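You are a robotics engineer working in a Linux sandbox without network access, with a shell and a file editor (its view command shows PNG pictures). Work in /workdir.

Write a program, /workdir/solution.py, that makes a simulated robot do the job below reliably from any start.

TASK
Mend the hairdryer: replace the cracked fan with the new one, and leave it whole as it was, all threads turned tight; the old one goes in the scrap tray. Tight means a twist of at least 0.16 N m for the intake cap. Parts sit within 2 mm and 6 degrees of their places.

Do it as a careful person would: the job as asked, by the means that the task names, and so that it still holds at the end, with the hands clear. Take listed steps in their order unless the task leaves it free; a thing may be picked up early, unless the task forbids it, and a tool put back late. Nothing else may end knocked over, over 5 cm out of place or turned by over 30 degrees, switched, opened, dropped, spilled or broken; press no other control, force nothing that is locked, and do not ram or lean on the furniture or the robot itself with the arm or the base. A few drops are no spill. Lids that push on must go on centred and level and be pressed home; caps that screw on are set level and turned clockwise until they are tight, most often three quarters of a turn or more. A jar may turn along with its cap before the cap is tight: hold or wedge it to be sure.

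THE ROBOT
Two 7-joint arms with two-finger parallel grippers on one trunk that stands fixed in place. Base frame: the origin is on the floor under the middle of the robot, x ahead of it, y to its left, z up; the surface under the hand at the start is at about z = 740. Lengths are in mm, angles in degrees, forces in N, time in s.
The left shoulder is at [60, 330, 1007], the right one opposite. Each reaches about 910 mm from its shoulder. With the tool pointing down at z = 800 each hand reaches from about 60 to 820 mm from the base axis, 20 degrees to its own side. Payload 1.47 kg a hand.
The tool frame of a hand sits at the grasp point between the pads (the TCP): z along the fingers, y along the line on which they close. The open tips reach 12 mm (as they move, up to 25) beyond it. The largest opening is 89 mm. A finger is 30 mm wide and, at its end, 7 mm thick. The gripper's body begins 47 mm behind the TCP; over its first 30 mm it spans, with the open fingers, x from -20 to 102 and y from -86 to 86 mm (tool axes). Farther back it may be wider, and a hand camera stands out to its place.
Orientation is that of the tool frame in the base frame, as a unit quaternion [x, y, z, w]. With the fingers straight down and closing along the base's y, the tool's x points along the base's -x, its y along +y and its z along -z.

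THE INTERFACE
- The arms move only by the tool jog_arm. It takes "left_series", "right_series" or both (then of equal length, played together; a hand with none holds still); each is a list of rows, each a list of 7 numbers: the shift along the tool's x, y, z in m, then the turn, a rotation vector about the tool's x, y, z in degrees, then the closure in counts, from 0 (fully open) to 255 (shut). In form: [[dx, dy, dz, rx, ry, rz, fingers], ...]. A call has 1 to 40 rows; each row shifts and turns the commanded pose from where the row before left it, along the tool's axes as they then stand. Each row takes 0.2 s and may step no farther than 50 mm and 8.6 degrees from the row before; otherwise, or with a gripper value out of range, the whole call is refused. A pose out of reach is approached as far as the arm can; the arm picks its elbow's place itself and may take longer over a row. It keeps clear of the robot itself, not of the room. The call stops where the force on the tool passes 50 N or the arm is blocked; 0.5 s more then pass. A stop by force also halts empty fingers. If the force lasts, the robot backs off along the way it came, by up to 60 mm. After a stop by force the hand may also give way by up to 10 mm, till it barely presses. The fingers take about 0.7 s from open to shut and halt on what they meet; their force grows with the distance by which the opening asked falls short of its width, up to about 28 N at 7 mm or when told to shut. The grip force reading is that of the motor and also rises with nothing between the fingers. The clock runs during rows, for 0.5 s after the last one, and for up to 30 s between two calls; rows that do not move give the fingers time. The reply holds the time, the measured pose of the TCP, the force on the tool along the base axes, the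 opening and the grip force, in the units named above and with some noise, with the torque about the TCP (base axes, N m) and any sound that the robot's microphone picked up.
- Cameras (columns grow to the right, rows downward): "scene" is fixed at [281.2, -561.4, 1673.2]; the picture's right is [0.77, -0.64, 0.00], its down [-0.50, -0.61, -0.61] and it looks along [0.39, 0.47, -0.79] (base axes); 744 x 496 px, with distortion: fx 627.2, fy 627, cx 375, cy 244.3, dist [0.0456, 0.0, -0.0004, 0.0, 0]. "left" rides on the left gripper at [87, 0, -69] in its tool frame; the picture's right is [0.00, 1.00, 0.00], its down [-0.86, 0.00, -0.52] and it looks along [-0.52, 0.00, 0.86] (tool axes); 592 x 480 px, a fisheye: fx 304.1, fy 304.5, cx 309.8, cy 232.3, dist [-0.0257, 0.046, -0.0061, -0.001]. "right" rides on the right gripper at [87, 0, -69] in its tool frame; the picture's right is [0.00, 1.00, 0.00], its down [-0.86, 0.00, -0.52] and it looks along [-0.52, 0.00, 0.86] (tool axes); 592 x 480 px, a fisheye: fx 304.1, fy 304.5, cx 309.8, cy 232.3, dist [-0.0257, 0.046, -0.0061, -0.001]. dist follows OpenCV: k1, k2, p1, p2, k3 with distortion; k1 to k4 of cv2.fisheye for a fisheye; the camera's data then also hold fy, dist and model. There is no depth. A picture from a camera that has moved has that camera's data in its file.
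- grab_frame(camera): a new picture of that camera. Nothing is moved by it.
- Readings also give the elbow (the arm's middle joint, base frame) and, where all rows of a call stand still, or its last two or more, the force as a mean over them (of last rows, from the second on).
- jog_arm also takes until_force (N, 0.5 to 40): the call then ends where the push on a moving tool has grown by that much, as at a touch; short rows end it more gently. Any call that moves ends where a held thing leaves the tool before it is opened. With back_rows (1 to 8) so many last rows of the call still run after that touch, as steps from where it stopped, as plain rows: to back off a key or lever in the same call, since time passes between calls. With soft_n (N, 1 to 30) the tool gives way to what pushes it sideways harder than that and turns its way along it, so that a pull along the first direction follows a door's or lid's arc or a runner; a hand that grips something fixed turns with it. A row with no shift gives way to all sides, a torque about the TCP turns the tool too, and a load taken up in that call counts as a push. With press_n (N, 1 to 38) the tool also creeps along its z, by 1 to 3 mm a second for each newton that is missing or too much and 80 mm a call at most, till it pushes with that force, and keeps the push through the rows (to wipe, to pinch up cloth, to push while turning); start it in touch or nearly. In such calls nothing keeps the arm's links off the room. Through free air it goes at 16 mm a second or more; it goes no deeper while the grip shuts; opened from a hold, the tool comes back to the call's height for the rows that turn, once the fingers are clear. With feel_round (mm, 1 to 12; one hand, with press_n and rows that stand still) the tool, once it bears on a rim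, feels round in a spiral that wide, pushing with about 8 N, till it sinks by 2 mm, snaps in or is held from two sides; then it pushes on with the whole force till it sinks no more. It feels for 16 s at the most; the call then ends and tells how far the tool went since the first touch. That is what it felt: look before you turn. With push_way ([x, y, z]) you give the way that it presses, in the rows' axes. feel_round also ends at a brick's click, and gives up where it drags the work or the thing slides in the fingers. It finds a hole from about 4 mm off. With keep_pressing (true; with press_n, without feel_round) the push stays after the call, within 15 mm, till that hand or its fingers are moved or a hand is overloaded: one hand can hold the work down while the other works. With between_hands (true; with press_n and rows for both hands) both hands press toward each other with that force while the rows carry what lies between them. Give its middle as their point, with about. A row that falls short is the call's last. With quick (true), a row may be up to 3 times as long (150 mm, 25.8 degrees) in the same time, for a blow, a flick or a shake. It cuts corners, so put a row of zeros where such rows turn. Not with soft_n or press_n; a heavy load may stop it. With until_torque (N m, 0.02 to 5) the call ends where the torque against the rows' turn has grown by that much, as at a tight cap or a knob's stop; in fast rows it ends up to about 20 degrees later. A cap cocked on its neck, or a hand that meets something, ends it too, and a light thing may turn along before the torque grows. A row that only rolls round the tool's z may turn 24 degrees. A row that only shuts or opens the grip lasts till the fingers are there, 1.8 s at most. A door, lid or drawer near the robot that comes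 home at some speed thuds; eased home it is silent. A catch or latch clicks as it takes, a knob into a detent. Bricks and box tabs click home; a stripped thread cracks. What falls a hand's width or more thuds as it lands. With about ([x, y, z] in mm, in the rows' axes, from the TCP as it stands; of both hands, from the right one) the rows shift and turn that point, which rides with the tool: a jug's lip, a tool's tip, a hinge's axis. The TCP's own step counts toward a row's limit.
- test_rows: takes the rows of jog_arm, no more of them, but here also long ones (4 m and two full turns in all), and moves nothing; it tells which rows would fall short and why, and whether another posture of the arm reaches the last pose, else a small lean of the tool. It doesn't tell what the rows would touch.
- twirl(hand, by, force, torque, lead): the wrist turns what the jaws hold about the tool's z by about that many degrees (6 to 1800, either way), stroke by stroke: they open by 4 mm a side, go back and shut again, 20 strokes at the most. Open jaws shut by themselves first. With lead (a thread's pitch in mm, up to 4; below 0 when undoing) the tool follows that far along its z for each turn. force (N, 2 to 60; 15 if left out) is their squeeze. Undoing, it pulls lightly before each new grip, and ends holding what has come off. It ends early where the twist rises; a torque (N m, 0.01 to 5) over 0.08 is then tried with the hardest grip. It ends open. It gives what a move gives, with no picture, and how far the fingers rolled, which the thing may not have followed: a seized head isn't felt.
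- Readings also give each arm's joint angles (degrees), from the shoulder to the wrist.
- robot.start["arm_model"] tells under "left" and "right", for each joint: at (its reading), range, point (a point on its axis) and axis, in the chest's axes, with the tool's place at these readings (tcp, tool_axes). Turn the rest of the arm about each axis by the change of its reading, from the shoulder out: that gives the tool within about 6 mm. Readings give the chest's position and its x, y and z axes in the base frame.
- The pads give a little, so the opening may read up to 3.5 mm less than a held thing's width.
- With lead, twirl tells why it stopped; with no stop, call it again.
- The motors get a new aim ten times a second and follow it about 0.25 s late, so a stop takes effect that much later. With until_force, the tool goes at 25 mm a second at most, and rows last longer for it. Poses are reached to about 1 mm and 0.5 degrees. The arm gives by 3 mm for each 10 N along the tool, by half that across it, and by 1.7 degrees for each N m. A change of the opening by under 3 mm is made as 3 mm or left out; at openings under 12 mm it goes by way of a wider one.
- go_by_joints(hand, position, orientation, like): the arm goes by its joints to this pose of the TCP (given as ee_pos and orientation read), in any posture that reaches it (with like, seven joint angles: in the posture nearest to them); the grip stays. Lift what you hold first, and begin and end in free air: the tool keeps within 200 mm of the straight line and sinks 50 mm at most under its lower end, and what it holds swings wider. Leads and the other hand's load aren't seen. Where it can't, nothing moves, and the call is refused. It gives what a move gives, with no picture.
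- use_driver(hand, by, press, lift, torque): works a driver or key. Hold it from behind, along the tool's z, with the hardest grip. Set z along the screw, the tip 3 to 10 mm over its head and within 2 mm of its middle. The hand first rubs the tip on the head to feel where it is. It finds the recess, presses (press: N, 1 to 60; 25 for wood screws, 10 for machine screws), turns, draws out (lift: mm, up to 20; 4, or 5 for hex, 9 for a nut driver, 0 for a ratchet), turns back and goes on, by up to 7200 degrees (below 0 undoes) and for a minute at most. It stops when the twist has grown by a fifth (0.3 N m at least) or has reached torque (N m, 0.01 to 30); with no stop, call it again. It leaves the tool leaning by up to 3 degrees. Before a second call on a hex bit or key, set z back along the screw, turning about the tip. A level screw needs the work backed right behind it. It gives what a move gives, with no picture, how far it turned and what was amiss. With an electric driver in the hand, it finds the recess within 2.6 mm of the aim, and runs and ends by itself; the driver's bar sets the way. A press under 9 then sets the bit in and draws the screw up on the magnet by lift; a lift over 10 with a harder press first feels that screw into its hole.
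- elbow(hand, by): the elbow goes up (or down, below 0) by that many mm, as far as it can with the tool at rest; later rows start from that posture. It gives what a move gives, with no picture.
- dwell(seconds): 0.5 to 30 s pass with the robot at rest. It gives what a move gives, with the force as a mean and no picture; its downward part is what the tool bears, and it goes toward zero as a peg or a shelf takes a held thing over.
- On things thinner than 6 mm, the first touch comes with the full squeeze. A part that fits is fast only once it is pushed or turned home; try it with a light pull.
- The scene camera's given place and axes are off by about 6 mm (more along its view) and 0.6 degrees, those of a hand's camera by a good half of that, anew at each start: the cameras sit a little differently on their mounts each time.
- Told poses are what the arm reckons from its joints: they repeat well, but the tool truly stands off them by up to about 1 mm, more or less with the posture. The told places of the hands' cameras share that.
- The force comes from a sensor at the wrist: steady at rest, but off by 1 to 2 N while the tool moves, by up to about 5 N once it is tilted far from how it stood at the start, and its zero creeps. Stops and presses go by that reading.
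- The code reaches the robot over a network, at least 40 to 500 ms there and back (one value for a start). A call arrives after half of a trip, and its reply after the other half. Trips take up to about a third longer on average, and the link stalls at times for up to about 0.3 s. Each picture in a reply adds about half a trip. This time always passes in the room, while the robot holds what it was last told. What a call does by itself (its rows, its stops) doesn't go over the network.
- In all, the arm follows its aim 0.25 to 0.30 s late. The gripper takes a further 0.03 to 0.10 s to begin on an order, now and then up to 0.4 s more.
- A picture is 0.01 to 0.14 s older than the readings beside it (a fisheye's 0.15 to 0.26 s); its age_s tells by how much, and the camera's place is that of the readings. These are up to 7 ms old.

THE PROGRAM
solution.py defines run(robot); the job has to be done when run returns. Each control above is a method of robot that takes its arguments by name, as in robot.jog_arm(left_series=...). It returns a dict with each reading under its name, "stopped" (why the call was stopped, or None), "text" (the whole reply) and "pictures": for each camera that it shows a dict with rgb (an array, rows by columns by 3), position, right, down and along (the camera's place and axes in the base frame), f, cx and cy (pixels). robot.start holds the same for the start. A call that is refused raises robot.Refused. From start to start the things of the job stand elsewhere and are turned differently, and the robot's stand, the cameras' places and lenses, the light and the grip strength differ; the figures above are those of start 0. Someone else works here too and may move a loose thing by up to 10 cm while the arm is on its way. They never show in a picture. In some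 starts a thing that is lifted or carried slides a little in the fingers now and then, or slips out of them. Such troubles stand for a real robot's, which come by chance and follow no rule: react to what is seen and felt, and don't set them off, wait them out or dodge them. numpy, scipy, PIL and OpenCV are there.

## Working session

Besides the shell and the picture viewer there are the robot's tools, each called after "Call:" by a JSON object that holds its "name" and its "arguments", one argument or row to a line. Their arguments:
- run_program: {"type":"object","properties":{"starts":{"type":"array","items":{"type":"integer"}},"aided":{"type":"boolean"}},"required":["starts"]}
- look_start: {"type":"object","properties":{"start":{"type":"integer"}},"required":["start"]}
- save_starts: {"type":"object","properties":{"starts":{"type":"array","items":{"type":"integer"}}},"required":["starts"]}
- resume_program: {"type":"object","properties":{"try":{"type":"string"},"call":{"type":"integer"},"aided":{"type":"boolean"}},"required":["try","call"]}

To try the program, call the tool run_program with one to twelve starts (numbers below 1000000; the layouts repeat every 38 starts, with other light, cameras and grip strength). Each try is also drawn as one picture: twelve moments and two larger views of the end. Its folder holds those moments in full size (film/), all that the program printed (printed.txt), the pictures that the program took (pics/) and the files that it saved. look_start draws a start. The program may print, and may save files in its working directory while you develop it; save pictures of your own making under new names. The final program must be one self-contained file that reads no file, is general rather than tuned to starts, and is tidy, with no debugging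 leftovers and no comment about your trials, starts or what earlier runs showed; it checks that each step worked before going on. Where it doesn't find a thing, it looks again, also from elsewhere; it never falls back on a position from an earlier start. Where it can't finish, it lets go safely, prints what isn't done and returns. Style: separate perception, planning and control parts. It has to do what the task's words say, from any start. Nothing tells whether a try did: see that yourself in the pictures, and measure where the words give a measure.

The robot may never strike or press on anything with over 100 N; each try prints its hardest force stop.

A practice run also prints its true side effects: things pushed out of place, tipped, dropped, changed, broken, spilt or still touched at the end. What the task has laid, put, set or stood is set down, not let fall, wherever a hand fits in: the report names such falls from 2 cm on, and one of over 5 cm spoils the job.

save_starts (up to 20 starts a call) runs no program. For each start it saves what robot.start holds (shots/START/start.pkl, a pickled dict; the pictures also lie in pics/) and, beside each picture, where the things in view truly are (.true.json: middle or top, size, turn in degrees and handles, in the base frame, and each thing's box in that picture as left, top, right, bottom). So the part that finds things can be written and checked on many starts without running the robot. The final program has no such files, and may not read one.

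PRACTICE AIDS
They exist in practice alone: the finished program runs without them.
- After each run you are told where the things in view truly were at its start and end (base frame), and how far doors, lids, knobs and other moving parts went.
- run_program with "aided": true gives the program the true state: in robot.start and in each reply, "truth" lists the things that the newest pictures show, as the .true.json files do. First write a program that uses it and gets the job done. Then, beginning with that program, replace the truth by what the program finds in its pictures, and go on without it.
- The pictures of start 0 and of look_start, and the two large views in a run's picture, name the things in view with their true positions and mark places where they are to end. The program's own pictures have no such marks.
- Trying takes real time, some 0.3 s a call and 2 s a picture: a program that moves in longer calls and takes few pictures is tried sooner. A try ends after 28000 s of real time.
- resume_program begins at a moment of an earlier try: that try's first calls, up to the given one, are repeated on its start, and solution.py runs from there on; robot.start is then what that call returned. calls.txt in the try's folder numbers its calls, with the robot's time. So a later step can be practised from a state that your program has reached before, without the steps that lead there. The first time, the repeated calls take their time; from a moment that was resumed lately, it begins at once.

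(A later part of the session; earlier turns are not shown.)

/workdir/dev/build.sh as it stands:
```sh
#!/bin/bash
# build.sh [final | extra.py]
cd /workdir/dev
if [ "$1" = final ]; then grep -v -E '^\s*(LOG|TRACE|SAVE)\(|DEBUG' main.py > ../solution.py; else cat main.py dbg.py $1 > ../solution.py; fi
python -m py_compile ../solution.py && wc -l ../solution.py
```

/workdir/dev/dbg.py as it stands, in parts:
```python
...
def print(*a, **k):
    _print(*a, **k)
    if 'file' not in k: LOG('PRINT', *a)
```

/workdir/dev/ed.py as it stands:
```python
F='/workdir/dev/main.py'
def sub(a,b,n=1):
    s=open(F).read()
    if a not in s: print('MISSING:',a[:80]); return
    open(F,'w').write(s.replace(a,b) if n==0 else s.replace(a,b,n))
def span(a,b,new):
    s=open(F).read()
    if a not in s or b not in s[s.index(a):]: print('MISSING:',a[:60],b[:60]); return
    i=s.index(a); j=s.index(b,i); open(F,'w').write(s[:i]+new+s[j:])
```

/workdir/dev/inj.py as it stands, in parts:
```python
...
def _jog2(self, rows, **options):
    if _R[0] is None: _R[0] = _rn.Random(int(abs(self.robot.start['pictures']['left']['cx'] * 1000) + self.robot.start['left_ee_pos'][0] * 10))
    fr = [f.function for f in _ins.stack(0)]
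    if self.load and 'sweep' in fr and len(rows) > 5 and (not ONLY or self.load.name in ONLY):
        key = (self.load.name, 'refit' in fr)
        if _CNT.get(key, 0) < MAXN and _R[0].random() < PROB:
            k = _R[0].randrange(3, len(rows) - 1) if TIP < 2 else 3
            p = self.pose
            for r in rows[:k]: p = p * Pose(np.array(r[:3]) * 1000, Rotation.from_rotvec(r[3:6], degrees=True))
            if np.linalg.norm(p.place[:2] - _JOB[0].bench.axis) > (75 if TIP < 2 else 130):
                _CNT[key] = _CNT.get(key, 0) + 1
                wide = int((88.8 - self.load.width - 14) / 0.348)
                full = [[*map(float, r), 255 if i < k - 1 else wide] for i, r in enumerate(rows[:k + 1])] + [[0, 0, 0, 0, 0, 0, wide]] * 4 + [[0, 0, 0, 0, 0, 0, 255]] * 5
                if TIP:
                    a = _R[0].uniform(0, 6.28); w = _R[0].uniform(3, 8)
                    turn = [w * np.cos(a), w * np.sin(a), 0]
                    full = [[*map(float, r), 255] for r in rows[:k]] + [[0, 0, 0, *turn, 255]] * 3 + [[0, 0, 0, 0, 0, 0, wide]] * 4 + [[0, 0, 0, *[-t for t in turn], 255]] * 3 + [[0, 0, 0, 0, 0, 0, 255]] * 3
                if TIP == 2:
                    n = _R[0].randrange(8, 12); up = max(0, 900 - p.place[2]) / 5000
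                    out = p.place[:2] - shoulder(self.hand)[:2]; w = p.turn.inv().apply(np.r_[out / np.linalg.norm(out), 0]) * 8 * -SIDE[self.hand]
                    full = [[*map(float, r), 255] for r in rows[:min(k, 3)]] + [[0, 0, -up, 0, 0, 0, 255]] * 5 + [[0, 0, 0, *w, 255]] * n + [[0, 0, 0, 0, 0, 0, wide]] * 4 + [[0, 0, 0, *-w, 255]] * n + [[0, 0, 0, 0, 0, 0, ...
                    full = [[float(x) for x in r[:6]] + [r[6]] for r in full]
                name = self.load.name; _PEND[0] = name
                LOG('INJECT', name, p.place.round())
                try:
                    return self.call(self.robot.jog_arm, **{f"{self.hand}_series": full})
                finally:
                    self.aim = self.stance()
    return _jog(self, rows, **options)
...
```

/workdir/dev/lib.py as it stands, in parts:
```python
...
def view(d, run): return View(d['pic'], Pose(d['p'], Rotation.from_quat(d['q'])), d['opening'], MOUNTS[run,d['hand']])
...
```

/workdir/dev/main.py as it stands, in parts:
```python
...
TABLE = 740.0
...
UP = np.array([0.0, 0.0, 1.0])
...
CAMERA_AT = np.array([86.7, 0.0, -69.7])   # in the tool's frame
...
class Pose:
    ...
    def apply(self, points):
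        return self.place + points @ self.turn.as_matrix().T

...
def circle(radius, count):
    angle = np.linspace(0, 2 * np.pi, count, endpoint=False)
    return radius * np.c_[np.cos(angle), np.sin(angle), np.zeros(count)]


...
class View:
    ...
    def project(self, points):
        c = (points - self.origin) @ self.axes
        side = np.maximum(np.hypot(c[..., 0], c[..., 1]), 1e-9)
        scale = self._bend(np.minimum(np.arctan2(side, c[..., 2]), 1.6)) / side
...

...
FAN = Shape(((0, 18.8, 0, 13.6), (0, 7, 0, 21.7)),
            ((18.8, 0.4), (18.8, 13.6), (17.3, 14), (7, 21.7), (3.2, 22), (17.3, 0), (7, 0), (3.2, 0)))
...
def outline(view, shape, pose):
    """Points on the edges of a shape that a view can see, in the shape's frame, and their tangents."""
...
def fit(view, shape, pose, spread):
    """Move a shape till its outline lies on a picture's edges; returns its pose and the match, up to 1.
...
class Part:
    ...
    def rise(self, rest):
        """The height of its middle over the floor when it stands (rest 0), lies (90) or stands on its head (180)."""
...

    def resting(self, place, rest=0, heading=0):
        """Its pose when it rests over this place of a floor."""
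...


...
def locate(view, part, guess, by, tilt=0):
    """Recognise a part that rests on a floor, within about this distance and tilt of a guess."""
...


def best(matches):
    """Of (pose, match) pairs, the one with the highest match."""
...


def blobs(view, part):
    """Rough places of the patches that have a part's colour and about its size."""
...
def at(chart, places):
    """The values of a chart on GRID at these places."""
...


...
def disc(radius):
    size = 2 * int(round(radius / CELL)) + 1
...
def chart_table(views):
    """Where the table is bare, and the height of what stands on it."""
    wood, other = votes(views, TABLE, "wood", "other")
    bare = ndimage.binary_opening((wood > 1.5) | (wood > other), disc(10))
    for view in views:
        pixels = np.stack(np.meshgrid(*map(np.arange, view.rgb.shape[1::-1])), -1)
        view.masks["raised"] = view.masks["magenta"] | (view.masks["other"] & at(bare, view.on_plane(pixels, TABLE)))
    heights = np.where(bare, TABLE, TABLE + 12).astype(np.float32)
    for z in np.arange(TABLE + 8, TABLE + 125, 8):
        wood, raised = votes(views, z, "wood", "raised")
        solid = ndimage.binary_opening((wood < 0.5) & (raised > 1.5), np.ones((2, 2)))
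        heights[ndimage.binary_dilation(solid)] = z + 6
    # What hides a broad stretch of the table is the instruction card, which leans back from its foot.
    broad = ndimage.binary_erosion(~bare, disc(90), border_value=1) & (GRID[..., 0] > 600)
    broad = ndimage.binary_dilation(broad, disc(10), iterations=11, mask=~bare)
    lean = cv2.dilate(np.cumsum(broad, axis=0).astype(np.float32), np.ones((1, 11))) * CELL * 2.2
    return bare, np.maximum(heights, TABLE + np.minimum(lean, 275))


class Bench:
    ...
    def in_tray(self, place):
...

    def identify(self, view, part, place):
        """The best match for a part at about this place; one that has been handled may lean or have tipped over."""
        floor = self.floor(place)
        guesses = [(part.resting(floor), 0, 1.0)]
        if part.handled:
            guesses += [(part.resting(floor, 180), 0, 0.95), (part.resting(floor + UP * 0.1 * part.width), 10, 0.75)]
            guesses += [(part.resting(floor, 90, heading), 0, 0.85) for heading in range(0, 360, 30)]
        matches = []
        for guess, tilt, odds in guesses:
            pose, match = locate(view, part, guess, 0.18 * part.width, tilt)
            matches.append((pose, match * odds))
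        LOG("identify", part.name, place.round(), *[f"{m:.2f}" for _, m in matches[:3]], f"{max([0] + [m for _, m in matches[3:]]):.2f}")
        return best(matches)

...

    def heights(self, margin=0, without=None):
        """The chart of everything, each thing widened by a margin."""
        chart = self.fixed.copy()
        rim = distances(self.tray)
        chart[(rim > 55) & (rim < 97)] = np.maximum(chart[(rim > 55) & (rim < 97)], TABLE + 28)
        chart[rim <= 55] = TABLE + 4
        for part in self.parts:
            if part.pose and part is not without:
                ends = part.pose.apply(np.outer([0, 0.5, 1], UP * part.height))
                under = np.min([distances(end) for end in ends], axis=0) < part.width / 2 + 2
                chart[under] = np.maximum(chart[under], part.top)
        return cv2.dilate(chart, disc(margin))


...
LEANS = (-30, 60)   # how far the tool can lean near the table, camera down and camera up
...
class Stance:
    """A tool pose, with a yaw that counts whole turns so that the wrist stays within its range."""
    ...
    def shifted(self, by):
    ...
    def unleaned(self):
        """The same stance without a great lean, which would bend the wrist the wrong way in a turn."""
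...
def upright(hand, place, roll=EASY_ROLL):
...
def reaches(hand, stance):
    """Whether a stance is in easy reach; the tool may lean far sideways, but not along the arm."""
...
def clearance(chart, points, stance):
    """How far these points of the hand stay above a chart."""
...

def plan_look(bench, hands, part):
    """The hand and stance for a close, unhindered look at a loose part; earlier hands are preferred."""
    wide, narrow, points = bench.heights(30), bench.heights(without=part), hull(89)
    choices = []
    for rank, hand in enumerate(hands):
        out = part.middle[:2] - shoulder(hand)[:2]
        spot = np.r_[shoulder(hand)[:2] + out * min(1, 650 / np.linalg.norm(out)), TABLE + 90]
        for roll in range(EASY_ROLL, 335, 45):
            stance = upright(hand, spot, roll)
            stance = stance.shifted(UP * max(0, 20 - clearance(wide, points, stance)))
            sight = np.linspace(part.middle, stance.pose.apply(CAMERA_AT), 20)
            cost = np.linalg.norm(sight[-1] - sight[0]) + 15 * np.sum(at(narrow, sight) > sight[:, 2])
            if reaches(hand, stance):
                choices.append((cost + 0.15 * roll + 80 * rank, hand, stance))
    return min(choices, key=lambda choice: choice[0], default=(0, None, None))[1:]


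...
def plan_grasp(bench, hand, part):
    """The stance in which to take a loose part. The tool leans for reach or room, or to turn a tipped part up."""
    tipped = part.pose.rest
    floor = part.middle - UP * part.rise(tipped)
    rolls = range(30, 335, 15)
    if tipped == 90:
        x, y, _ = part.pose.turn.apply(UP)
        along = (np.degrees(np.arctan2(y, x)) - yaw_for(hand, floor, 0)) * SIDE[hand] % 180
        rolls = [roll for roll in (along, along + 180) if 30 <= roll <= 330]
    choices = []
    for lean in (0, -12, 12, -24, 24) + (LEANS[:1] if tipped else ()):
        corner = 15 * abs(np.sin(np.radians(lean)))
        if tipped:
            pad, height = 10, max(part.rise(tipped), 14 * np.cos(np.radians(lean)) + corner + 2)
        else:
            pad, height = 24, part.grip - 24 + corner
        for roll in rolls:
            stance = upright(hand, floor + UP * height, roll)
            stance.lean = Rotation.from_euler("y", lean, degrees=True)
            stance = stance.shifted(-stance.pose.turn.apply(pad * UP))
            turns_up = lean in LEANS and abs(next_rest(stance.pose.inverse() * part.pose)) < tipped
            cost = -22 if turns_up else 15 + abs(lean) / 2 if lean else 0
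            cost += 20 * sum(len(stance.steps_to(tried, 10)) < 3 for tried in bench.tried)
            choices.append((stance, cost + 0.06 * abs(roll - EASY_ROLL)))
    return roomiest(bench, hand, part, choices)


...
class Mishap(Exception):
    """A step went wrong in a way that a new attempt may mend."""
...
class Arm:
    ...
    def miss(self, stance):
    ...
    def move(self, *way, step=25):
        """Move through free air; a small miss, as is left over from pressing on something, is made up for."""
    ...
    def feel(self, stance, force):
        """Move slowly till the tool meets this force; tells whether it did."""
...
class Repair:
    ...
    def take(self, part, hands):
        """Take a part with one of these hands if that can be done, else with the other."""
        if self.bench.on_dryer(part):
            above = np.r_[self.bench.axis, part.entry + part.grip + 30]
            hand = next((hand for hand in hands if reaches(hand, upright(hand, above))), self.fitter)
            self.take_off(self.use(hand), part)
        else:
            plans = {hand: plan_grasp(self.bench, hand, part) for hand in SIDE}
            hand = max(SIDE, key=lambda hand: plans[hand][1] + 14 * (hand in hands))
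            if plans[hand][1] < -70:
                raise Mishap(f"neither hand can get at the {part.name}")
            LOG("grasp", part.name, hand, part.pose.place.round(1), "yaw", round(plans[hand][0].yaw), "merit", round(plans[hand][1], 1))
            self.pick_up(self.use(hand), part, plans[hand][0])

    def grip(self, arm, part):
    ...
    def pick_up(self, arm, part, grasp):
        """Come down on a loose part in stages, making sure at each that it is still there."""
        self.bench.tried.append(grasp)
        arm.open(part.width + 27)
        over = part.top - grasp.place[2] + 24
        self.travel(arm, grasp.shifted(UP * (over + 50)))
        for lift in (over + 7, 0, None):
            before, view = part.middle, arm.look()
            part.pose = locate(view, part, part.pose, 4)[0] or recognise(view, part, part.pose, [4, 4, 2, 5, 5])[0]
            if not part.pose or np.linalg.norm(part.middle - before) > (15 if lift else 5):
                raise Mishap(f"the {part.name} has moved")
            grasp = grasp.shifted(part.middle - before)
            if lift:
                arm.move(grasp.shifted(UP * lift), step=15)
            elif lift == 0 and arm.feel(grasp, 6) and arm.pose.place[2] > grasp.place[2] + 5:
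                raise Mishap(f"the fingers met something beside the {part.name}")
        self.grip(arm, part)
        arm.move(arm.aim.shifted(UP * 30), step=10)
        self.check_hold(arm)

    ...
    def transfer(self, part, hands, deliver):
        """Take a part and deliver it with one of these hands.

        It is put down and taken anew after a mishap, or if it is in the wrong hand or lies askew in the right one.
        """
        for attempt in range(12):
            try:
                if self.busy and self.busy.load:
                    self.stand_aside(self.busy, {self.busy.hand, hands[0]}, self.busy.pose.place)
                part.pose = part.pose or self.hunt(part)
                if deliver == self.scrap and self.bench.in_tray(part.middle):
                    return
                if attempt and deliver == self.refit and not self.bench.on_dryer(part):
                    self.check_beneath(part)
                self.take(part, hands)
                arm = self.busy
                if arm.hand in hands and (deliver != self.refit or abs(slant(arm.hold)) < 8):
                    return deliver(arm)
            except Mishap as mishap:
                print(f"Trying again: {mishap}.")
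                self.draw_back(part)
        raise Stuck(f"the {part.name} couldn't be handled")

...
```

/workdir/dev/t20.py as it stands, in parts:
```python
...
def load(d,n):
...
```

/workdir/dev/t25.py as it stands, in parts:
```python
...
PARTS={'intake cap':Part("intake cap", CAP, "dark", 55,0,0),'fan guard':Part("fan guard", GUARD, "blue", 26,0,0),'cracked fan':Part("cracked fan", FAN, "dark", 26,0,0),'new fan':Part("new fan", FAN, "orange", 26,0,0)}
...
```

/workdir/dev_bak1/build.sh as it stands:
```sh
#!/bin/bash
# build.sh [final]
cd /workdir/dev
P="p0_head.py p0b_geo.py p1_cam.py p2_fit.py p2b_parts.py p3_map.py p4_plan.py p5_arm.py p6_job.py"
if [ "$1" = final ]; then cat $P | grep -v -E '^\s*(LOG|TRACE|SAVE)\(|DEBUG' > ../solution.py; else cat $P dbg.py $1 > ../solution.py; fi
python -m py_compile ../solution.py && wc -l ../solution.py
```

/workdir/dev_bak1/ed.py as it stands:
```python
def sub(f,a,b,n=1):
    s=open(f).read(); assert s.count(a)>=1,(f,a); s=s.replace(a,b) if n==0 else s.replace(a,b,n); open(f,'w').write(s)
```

View /tmp/m.png

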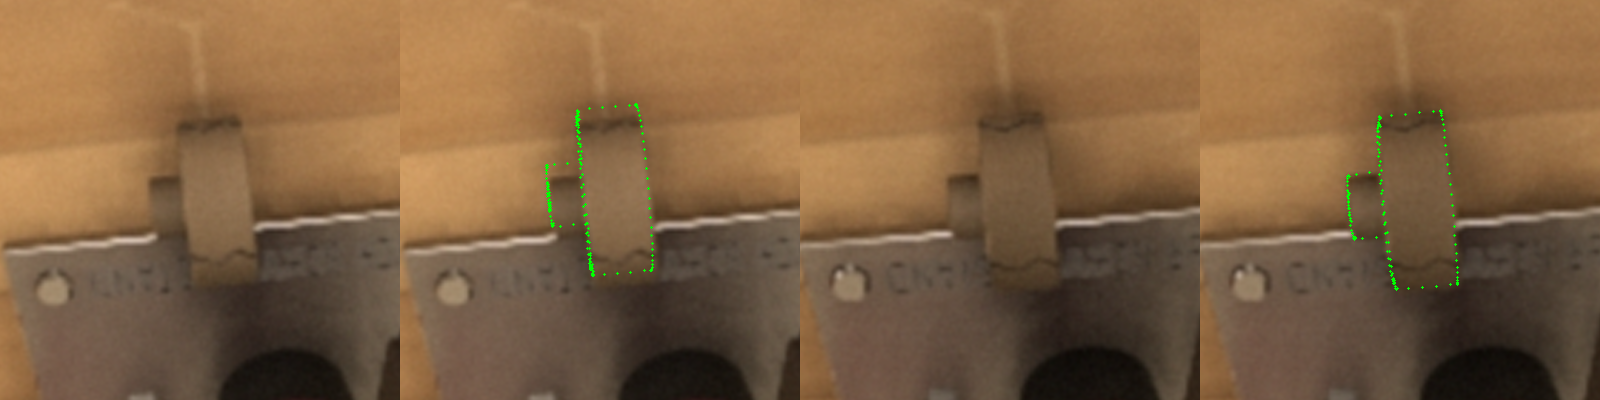

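```bash
cd /workdir/runs && grep -h -A4 -E " grasp .* merit -(1[5-9]|[2-9][0-9])" 019_*/log.txt 02[0-3]_*/log.txt 03[23]_*/log.txt | grep -vE "pic |^--" | cut -c1-130 | head -30; cd ../dev; grep -n -A12 "^def roomiest" main.py
```

```text
 145.9 grasp intake cap left [574.6  84.2 768.6] yaw 292 merit -15.0
600:def roomiest(bench, hand, part, choices):
601-    """Of (stance, cost) choices for a hand round a part: the one with the most room for its cost, and its merit."""
602-    points = np.vstack([hull(part.width + 27), hull(part.width + 8)])
603-    charts = {margin: bench.heights(margin, without=part) for margin in (0, 5, 10, 15, 20, 30)}
604-    rated = [(None, -np.inf)]
605-    for stance, cost in choices:
606-        if reaches(hand, stance) and reaches(hand, stance.unleaned().shifted(UP * (part.height + 45))):
607-            room = max((margin for margin, chart in charts.items() if clearance(chart, points, stance) > -0.5),
608-                       default=-20 + 0.3 * clearance(charts[0], points, stance))
609-            rated.append((stance, room - cost))
610-    return max(rated, key=lambda item: item[1])
611-
612-
```

```bash
cd /workdir/dev && cat > /tmp/e8.py <<'EOF'
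import sys; sys.path.insert(0,'/workdir/dev')
from ed import *
sub("np.where(bare, TABLE, TABLE + 12)","np.where(bare, TABLE, TABLE + 4)")
span('    def identify(self, view, part, place):','    def heights(self','''    def possible(self, view, part, place):
        """Whether a lost part may be at a place, which is not in line with another part of its colour."""
        ray = (place - view.origin) / np.linalg.norm(place - view.origin)
        alike = [other for other in self.parts if other is not part and other.pose and other.colour == part.colour]
        return (300 < place[0] < 900 and abs(place[1]) < 600 and np.linalg.norm(place[:2] - self.axis) > 50
                and at(self.fixed, place) < TABLE + 130
                and all(np.linalg.norm(np.cross(other.middle - place, ray)) > 0.7 * other.width for other in alike))

    def identify(self, view, part, place):
        """The best match for a part at about this place; one that has been handled may lean or have tipped over."""
        floor = self.floor(place)
        guesses = [(part.resting(floor), 0, 1.0)]
        if part.handled:
            guesses += [(part.resting(floor, 180), 0, 0.95)]
            guesses += [(part.resting(floor + UP * 0.08 * part.width, rest), 15, 0.75) for rest in (0, 180)]
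            guesses += [(part.resting(floor, 90, heading), 0, 0.85) for heading in range(0, 360, 30)]
        matches = []
        for guess, tilt, odds in guesses:
            pose, match = locate(view, part, guess, 0.18 * part.width, tilt)
            if pose and self.possible(view, part, pose.apply(UP * part.height / 2)):
                matches.append((pose, match * odds))
        LOG("identify", part.name, place.round(), *[f"{p.tilt:.0f}:{m:.2f}" for p, m in sorted(matches, key=lambda x: -x[1])[:4]])
        return best(matches)

    def search(self, view, part):
        """The matches for a part anywhere on the table in a view."""
        return [self.identify(view, part, place) for place in blobs(view, part) if self.possible(view, part, place)]

''')
span('    rated = [(None, -np.inf)]','def plan_look','''    charts[-20] = cv2.erode(charts[0], disc(5)) - 8   # a last resort: the chart errs on the safe side
    rated = []
    for stance, cost in choices:
        if reaches(hand, stance) and reaches(hand, stance.unleaned().shifted(UP * (part.height + 45))):
            rated += [(stance, room - cost) for room in charts if clearance(charts[room], points, stance) > -0.5]
    return max(rated, key=lambda item: item[1], default=(None, -np.inf))


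''')
sub('''            cost = np.linalg.norm(sight[-1] - sight[0]) + 15 * np.sum(at(narrow, sight) > sight[:, 2])
''','''            ray = part.pose.turn.inv().apply(sight[-1] - sight[0])
            cost = np.linalg.norm(ray) - 0.7 * abs(ray[2]) + 15 * np.sum(at(narrow, sight) > sight[:, 2])
''')
sub('"""The hand and stance for a close, unhindered look at a loose part; earlier hands are preferred."""','"""The hand and stance for a close, unhindered look at a loose part\'s end face; earlier hands are preferred."""')
span('    for lean in (0, -12, 12, -24, 24) + ','            turns_up = ','''    for lean in (0, -12, 12, -24, 24, 45) + (LEANS[:1] if tipped else ()):
        sin, cos = abs(np.sin(np.radians(lean))), np.cos(np.radians(lean))
        if tipped:
            pad, height = np.array([0, 0, 10]), max(part.rise(tipped), 14 * cos + 15 * sin + 2)
        else:
            pad, height = np.array([-lean / 3, 0, 24]), part.grip - 24 + (15 - abs(lean) / 3) * sin
        for roll in rolls:
            stance = upright(hand, floor + UP * height, roll)
            stance.lean = Rotation.from_euler("y", lean, degrees=True)
            stance = stance.shifted(-stance.pose.turn.apply(pad))
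''')
sub('''            if plans[hand][1] < -70:
''','''            if not plans[hand][0]:
''')
span('''            if lift:
                arm.move(grasp.shifted(UP * lift), step=15)''','''        self.grip(arm, part)
        arm.move(arm.aim.shifted(UP * 30)''','''            if lift is not None and arm.feel(grasp.shifted(UP * lift), 6) and arm.miss(grasp.shifted(UP * lift)) > 6:
                raise Mishap(f"the hand met something beside the {part.name}")
''')
sub("if deliver == self.scrap and self.bench.in_tray(part.middle):","if attempt > 3 and deliver == self.scrap and self.bench.in_tray(part.middle):")
EOF
python /tmp/e8.py; cat > t27.py <<'EOF'
from t25 import *
def LOG(*a): print(*a)
import t20; t20.LOG=LOG
class B(Bench):
    def __init__(s): pass
    def floor(s,p): return np.r_[p[:2],TABLE]
    def possible(s,*a): return True
b=B()
for name,d,ns,g in (('new fan','035_start12',(31,32,37,40),(598,222,755)),('cracked fan','034_start119',(20,22),(568,-136,755)),('cracked fan','034_start119',(26,29,33,37),(621,-139,755)),('intake cap','032_start5',(11,13),(580,215,790))):
    part=PARTS[name]; part.handled=True
    for n in ns: b.identify(load('/workdir/runs/'+d,n)[0],part,np.array(g,float))
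for y in (-12,24,45):
    st=Stance(np.zeros(3),0,Rotation.from_euler('y',y,degrees=True)); print(y, st.pose.apply(np.array([[-15,0,24],[15,0,24],CAMERA_AT])).round())
EOF
python t27.py
```

```text
identify new fan [598. 222. 755.] 40:0.34 131:0.34 180:0.33
identify new fan [598. 222. 755.] 144:0.39 34:0.38 180:0.37 0:0.27
identify new fan [598. 222. 755.] 34:0.37 142:0.37 180:0.37
identify new fan [598. 222. 755.] 141:0.38 29:0.38 180:0.37 0:0.27
identify cracked fan [ 568. -136.  755.] 180:0.48 177:0.34 0:0.27 20:0.23
identify cracked fan [ 568. -136.  755.] 180:0.46 176:0.33 0:0.29 12:0.26
identify cracked fan [ 621. -139.  755.] 180:0.44 176:0.33 12:0.24
identify cracked fan [ 621. -139.  755.] 180:0.45 176:0.33 32:0.24
identify cracked fan [ 621. -139.  755.] 180:0.45 176:0.32 16:0.32 0:0.29
identify cracked fan [ 621. -139.  755.] 180:0.46 176:0.34 12:0.25
identify intake cap [580. 215. 790.] 16:0.34 16:0.34
identify intake cap [580. 215. 790.] 16:0.39 16:0.34 0:0.30 90:0.29
-12 [[ 20.   0. -20.]
 [-10.   0. -27.]
 [-99.   0.  50.]]
24 [[  4.   0. -28.]
 [-23.   0. -16.]
 [-51.   0.  99.]]
45 [[ -6.   0. -28.]
 [-28.   0.  -6.]
 [-12.   0. 111.]]
```

```bash
cd /workdir/dev && cat > t28.py <<'EOF'
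from t25 import *
fan=PARTS['new fan']; ims=[]
V,v=load('/workdir/runs/035_start12',32); g=np.array([598,222,743.])
c=V.project(g+UP*11); Rr=45; S=400/(2*Rr)
M=np.array([[S,0,-(c[0]-Rr)*S],[0,S,-(c[1]-Rr)*S]])
im=cv2.warpAffine(v['pic']['rgb'],M,(400,400),flags=cv2.INTER_CUBIC); ims.append(im)
for rest,t in ((0,15),(180,15),(180,0)):
    p,m=fit(V,FAN,fan.resting(g-UP*3*(t==0),rest),[7,7,0,t,t]); print(p.apply(UP*11).round(),round(p.tilt),round(m,2)); im2=im.copy()
    for q in V.project(p.apply(outline(V,FAN,p)[0])): cv2.circle(im2,tuple(np.rint(M@np.r_[q,1]).astype(int)),1,(0,255,0),-1)
    ims.append(im2)
cv2.imwrite('/tmp/m.png',np.hstack(ims)[...,::-1])
EOF
python t28.py
```

```text
[596. 223. 754.] 29 0.51
[598. 220. 754.] 144 0.52
[593. 221. 751.] 180 0.39
```

View /tmp/m.png

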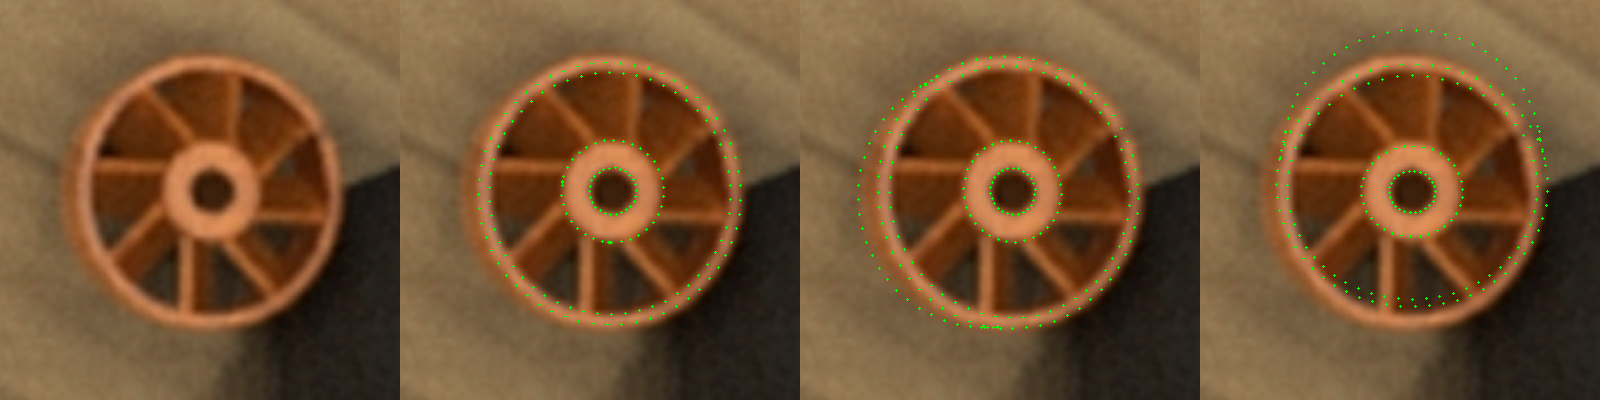

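```bash
cd /workdir/dev && cat > /tmp/e9.py <<'EOF'
import sys; sys.path.insert(0,'/workdir/dev')
from ed import *
sub('''            guesses += [(part.resting(floor, 180), 0, 0.95)]
            guesses += [(part.resting(floor + UP * 0.08 * part.width, rest), 15, 0.75) for rest in (0, 180)]
''','''            propped = floor + UP * 0.08 * part.width
            guesses += [(part.resting(floor, 180), 0, 0.95), (part.resting(propped), 15, 0.75),
                        (part.resting(propped, 180), 15, 0.82)]
''')
EOF
python /tmp/e9.py; sed -i 's/n = _R\[0\].randrange(8, 12); up = max(0, 900/n = _R[0].randrange(4, 9); up = max(0, 870/' inj.py; sed -i 's/len(rows) > 5 and/len(rows) > 4 and/; s/else 130)/else 100)/' inj.py; ./build.sh inj.py
```

```text
1322 ../solution.py
```

Call:
{"name": "run_program", "arguments": {
  "starts": [2,9,11,12,18,20,23,25],
  "aided": true
}}

```text
start 2: the program ran to its end; ended at 717 s after 265 calls; force stops 0; side effects: none; picture: runs/036_start2/film.png
truly, at the start (base frame, mm): new fan middle [524.0, 99.0, 751.0], turned 132.0 degrees; intake cap middle [655.0, 100.0, 901.0], turned -90.0 degrees; scrap top [675.0, -210.0, 744.0], turned -90.0 degrees; sediment cartridge middle [405.0, 100.0, 782.0], turned -101.0 degrees
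truly, at the end (base frame, mm): intake cap middle [655.0, 100.0, 901.0], turned 89.0 degrees; cracked fan middle [679.0, -209.0, 755.0], turned -116.0 degrees; scrap top [675.0, -210.0, 744.0], turned -90.0 degrees; scrap tray middle [675.0, -210.0, 754.0], turned -90.0 degrees; sediment cartridge middle [405.0, 100.0, 782.0], turned -101.0 degrees
Trying again: the cracked fan slipped out of the fingers.
Trying again: the new fan slipped out of the fingers.
Trying again: the new fan slipped out of the fingers.
The new fan is in, the cap is tight and the cracked fan is in the scrap tray.

start 9: the program ran to its end; ended at 620 s after 252 calls; force stops 0; side effects: none; picture: runs/036_start9/film.png
truly, at the start (base frame, mm): new fan middle [639.0, 241.0, 751.0], turned -157.0 degrees; intake cap middle [655.0, 100.0, 901.0], turned -90.0 degrees; scrap top [675.0, -210.0, 744.0], turned -90.0 degrees; sediment cartridge middle [405.0, 100.0, 782.0], turned -101.0 degrees
truly, at the end (base frame, mm): intake cap middle [655.0, 100.0, 901.0], turned 89.0 degrees; cracked fan middle [679.0, -209.0, 755.0], turned -18.0 degrees; scrap top [676.0, -210.0, 744.0], turned -90.0 degrees; scrap tray middle [676.0, -210.0, 754.0], turned -90.0 degrees; sediment cartridge middle [405.0, 100.0, 782.0], turned -101.0 degrees
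Trying again: the cracked fan slipped out of the fingers.
Trying again: the new fan slipped out of the fingers.
The new fan is in, the cap is tight and the cracked fan is in the scrap tray.

start 11: the program ran to its end; ended at 360 s after 115 calls; force stops 0; side effects: hd fan old was dropped, not set down; picture: runs/036_start11/film.png
truly, at the start (base frame, mm): new fan middle [559.0, 4.0, 751.0], turned -120.0 degrees; intake cap middle [655.0, -50.0, 901.0], turned -90.0 degrees; scrap top [675.0, -360.0, 744.0], turned -90.0 degrees; sediment cartridge middle [405.0, -50.0, 782.0], turned -101.0 degrees
truly, at the end (base frame, mm): new fan middle [559.0, 4.0, 751.0], turned -120.0 degrees; fan guard middle [475.0, -421.0, 766.0], turned -128.0 degrees; lint screen middle [475.0, -421.0, 776.0], turned -128.0 degrees; air filter middle [475.0, -421.0, 788.0], turned -128.0 degrees; intake cap middle [526.0, -211.0, 776.0], turned -101.0 degrees; cracked fan middle [964.0, -232.0, 759.0], turned 92.0 degrees; scrap top [675.0, -360.0, 744.0], turned -90.0 degrees; scrap tray middle [675.0, -360.0, 754.0], turned -90.0 degrees
Trying again: the cracked fan slipped out of the fingers.
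Stopped: the cracked fan is nowhere to be seen. Not done: put the cracked fan in the scrap tray; fit the new fan; refit the guard with its filters; screw the intake cap on tight.

start 12: the program ran to its end; ended at 700 s after 259 calls; force stops 0; side effects: none; picture: runs/036_start12/film.png
truly, at the start (base frame, mm): new fan middle [530.0, 155.0, 751.0], turned -168.0 degrees; intake cap middle [655.0, 50.0, 901.0], turned -90.0 degrees; scrap top [675.0, -260.0, 744.0], turned -90.0 degrees; sediment cartridge middle [405.0, 50.0, 782.0], turned -101.0 degrees
truly, at the end (base frame, mm): intake cap middle [655.0, 50.0, 901.0], turned 97.0 degrees; cracked fan middle [675.0, -260.0, 755.0], turned 172.0 degrees; scrap top [676.0, -260.0, 744.0], turned -90.0 degrees; scrap tray middle [676.0, -260.0, 754.0], turned -90.0 degrees
Trying again: the cracked fan slipped out of the fingers.
Trying again: the cracked fan doesn't show where it was put.
Trying again: the new fan slipped out of the fingers.
The new fan is in, the cap is tight and the cracked fan is in the scrap tray.

start 18: the program ran to its end; ended at 611 s after 255 calls; force stops 0; side effects: none; picture: runs/036_start18/film.png
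truly, at the start (base frame, mm): new fan middle [613.0, 252.0, 751.0], turned 112.0 degrees; intake cap middle [605.0, 50.0, 901.0], turned -90.0 degrees; scrap top [625.0, -260.0, 744.0], turned -90.0 degrees; sediment cartridge middle [355.0, 50.0, 782.0], turned -101.0 degrees
truly, at the end (base frame, mm): intake cap middle [605.0, 50.0, 901.0], turned 89.0 degrees; cracked fan middle [624.0, -260.0, 755.0], turned 39.0 degrees; scrap top [626.0, -260.0, 744.0], turned -90.0 degrees; scrap tray middle [626.0, -260.0, 754.0], turned -90.0 degrees
Trying again: the cracked fan slipped out of the fingers.
Trying again: the cracked fan doesn't show in the fingers.
Trying again: the cracked fan doesn't show where it was put.
Trying again: the new fan slipped out of the fingers.
The new fan is in, the cap is tight and the cracked fan is in the scrap tray.

start 20: the program ran to its end; ended at 559 s after 219 calls; force stops 0; side effects: none; picture: runs/036_start20/film.png
truly, at the start (base frame, mm): new fan middle [585.0, 228.0, 751.0], turned 129.0 degrees; intake cap middle [655.0, 100.0, 901.0], turned -90.0 degrees; scrap top [675.0, -210.0, 744.0], turned -90.0 degrees; sediment cartridge middle [405.0, 100.0, 782.0], turned -101.0 degrees
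truly, at the end (base frame, mm): intake cap middle [655.0, 100.0, 901.0], turned 88.0 degrees; cracked fan middle [680.0, -210.0, 755.0], turned -112.0 degrees; scrap top [675.0, -210.0, 744.0], turned -90.0 degrees; scrap tray middle [675.0, -210.0, 754.0], turned -90.0 degrees; sediment cartridge middle [405.0, 100.0, 782.0], turned -101.0 degrees
Trying again: the cracked fan slipped out of the fingers.
Trying again: the new fan slipped out of the fingers.
The new fan is in, the cap is tight and the cracked fan is in the scrap tray.

start 23: the program ran to its end; ended at 939 s after 348 calls; force stops 0; side effects: none; picture: runs/036_start23/film.png
truly, at the start (base frame, mm): new fan middle [499.0, 259.0, 751.0], turned -53.0 degrees; intake cap middle [655.0, 100.0, 901.0], turned -90.0 degrees; scrap top [675.0, -210.0, 744.0], turned -90.0 degrees; sediment cartridge middle [405.0, 100.0, 782.0], turned -101.0 degrees
truly, at the end (base frame, mm): intake cap middle [655.0, 100.0, 901.0], turned 89.0 degrees; cracked fan middle [680.0, -211.0, 755.0], turned 87.0 degrees; scrap top [676.0, -210.0, 744.0], turned -90.0 degrees; scrap tray middle [676.0, -210.0, 754.0], turned -90.0 degrees; sediment cartridge middle [405.0, 100.0, 782.0], turned -101.0 degrees
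Trying again: the cracked fan slipped out of the fingers.
Trying again: the fingers didn't close on the cracked fan.
Trying again: the cracked fan doesn't show on the dryer.
Trying again: the new fan slipped out of the fingers.
Trying again: the new fan has moved.
Trying again: the new fan has moved.
Trying again: the new fan has moved.
Trying again: the new fan doesn't show in the fingers.
Trying again: the new fan slipped out of the fingers.
The new fan is in, the cap is tight and the cracked fan is in the scrap tray.

start 25: the program ran to its end; ended at 514 s after 211 calls; force stops 0; side effects: none; picture: runs/036_start25/film.png
truly, at the start (base frame, mm): new fan middle [487.0, 159.0, 751.0], turned 54.0 degrees; intake cap middle [605.0, 50.0, 901.0], turned -90.0 degrees; scrap top [625.0, -260.0, 744.0], turned -90.0 degrees; sediment cartridge middle [355.0, 50.0, 782.0], turned -101.0 degrees
truly, at the end (base frame, mm): new fan middle [578.0, 104.0, 765.0], turned -74.0 degrees; fan guard middle [700.0, 238.0, 766.0], turned -71.0 degrees; lint screen middle [699.0, 238.0, 776.0], turned -71.0 degrees; air filter middle [699.0, 238.0, 788.0], turned -71.0 degrees; intake cap middle [554.0, 278.0, 776.0], turned 115.0 degrees; cracked fan middle [624.0, -259.0, 762.0], turned 22.0 degrees; scrap top [625.0, -260.0, 744.0], turned -90.0 degrees; scrap tray middle [625.0, -260.0, 754.0], turned -90.0 degrees
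Trying again: the cracked fan slipped out of the fingers.
Trying again: the new fan slipped out of the fingers.
Trying again: neither hand can get at the new fan.
Trying again: neither hand can get at the new fan.
Trying again: neither hand can get at the new fan.
Trying again: neither hand can get at the new fan.
Trying again: neither hand can get at the new fan.
Trying again: neither hand can get at the new fan.
Trying again: neither hand can get at the new fan.
Trying again: neither hand can get at the new fan.
Trying again: neither hand can get at the new fan.
Trying again: neither hand can get at the new fan.
Trying again: neither hand can get at the new fan.
Stopped: the new fan couldn't be handled. Not done: fit the new fan; refit the guard with its filters; screw the intake cap on tight.
```

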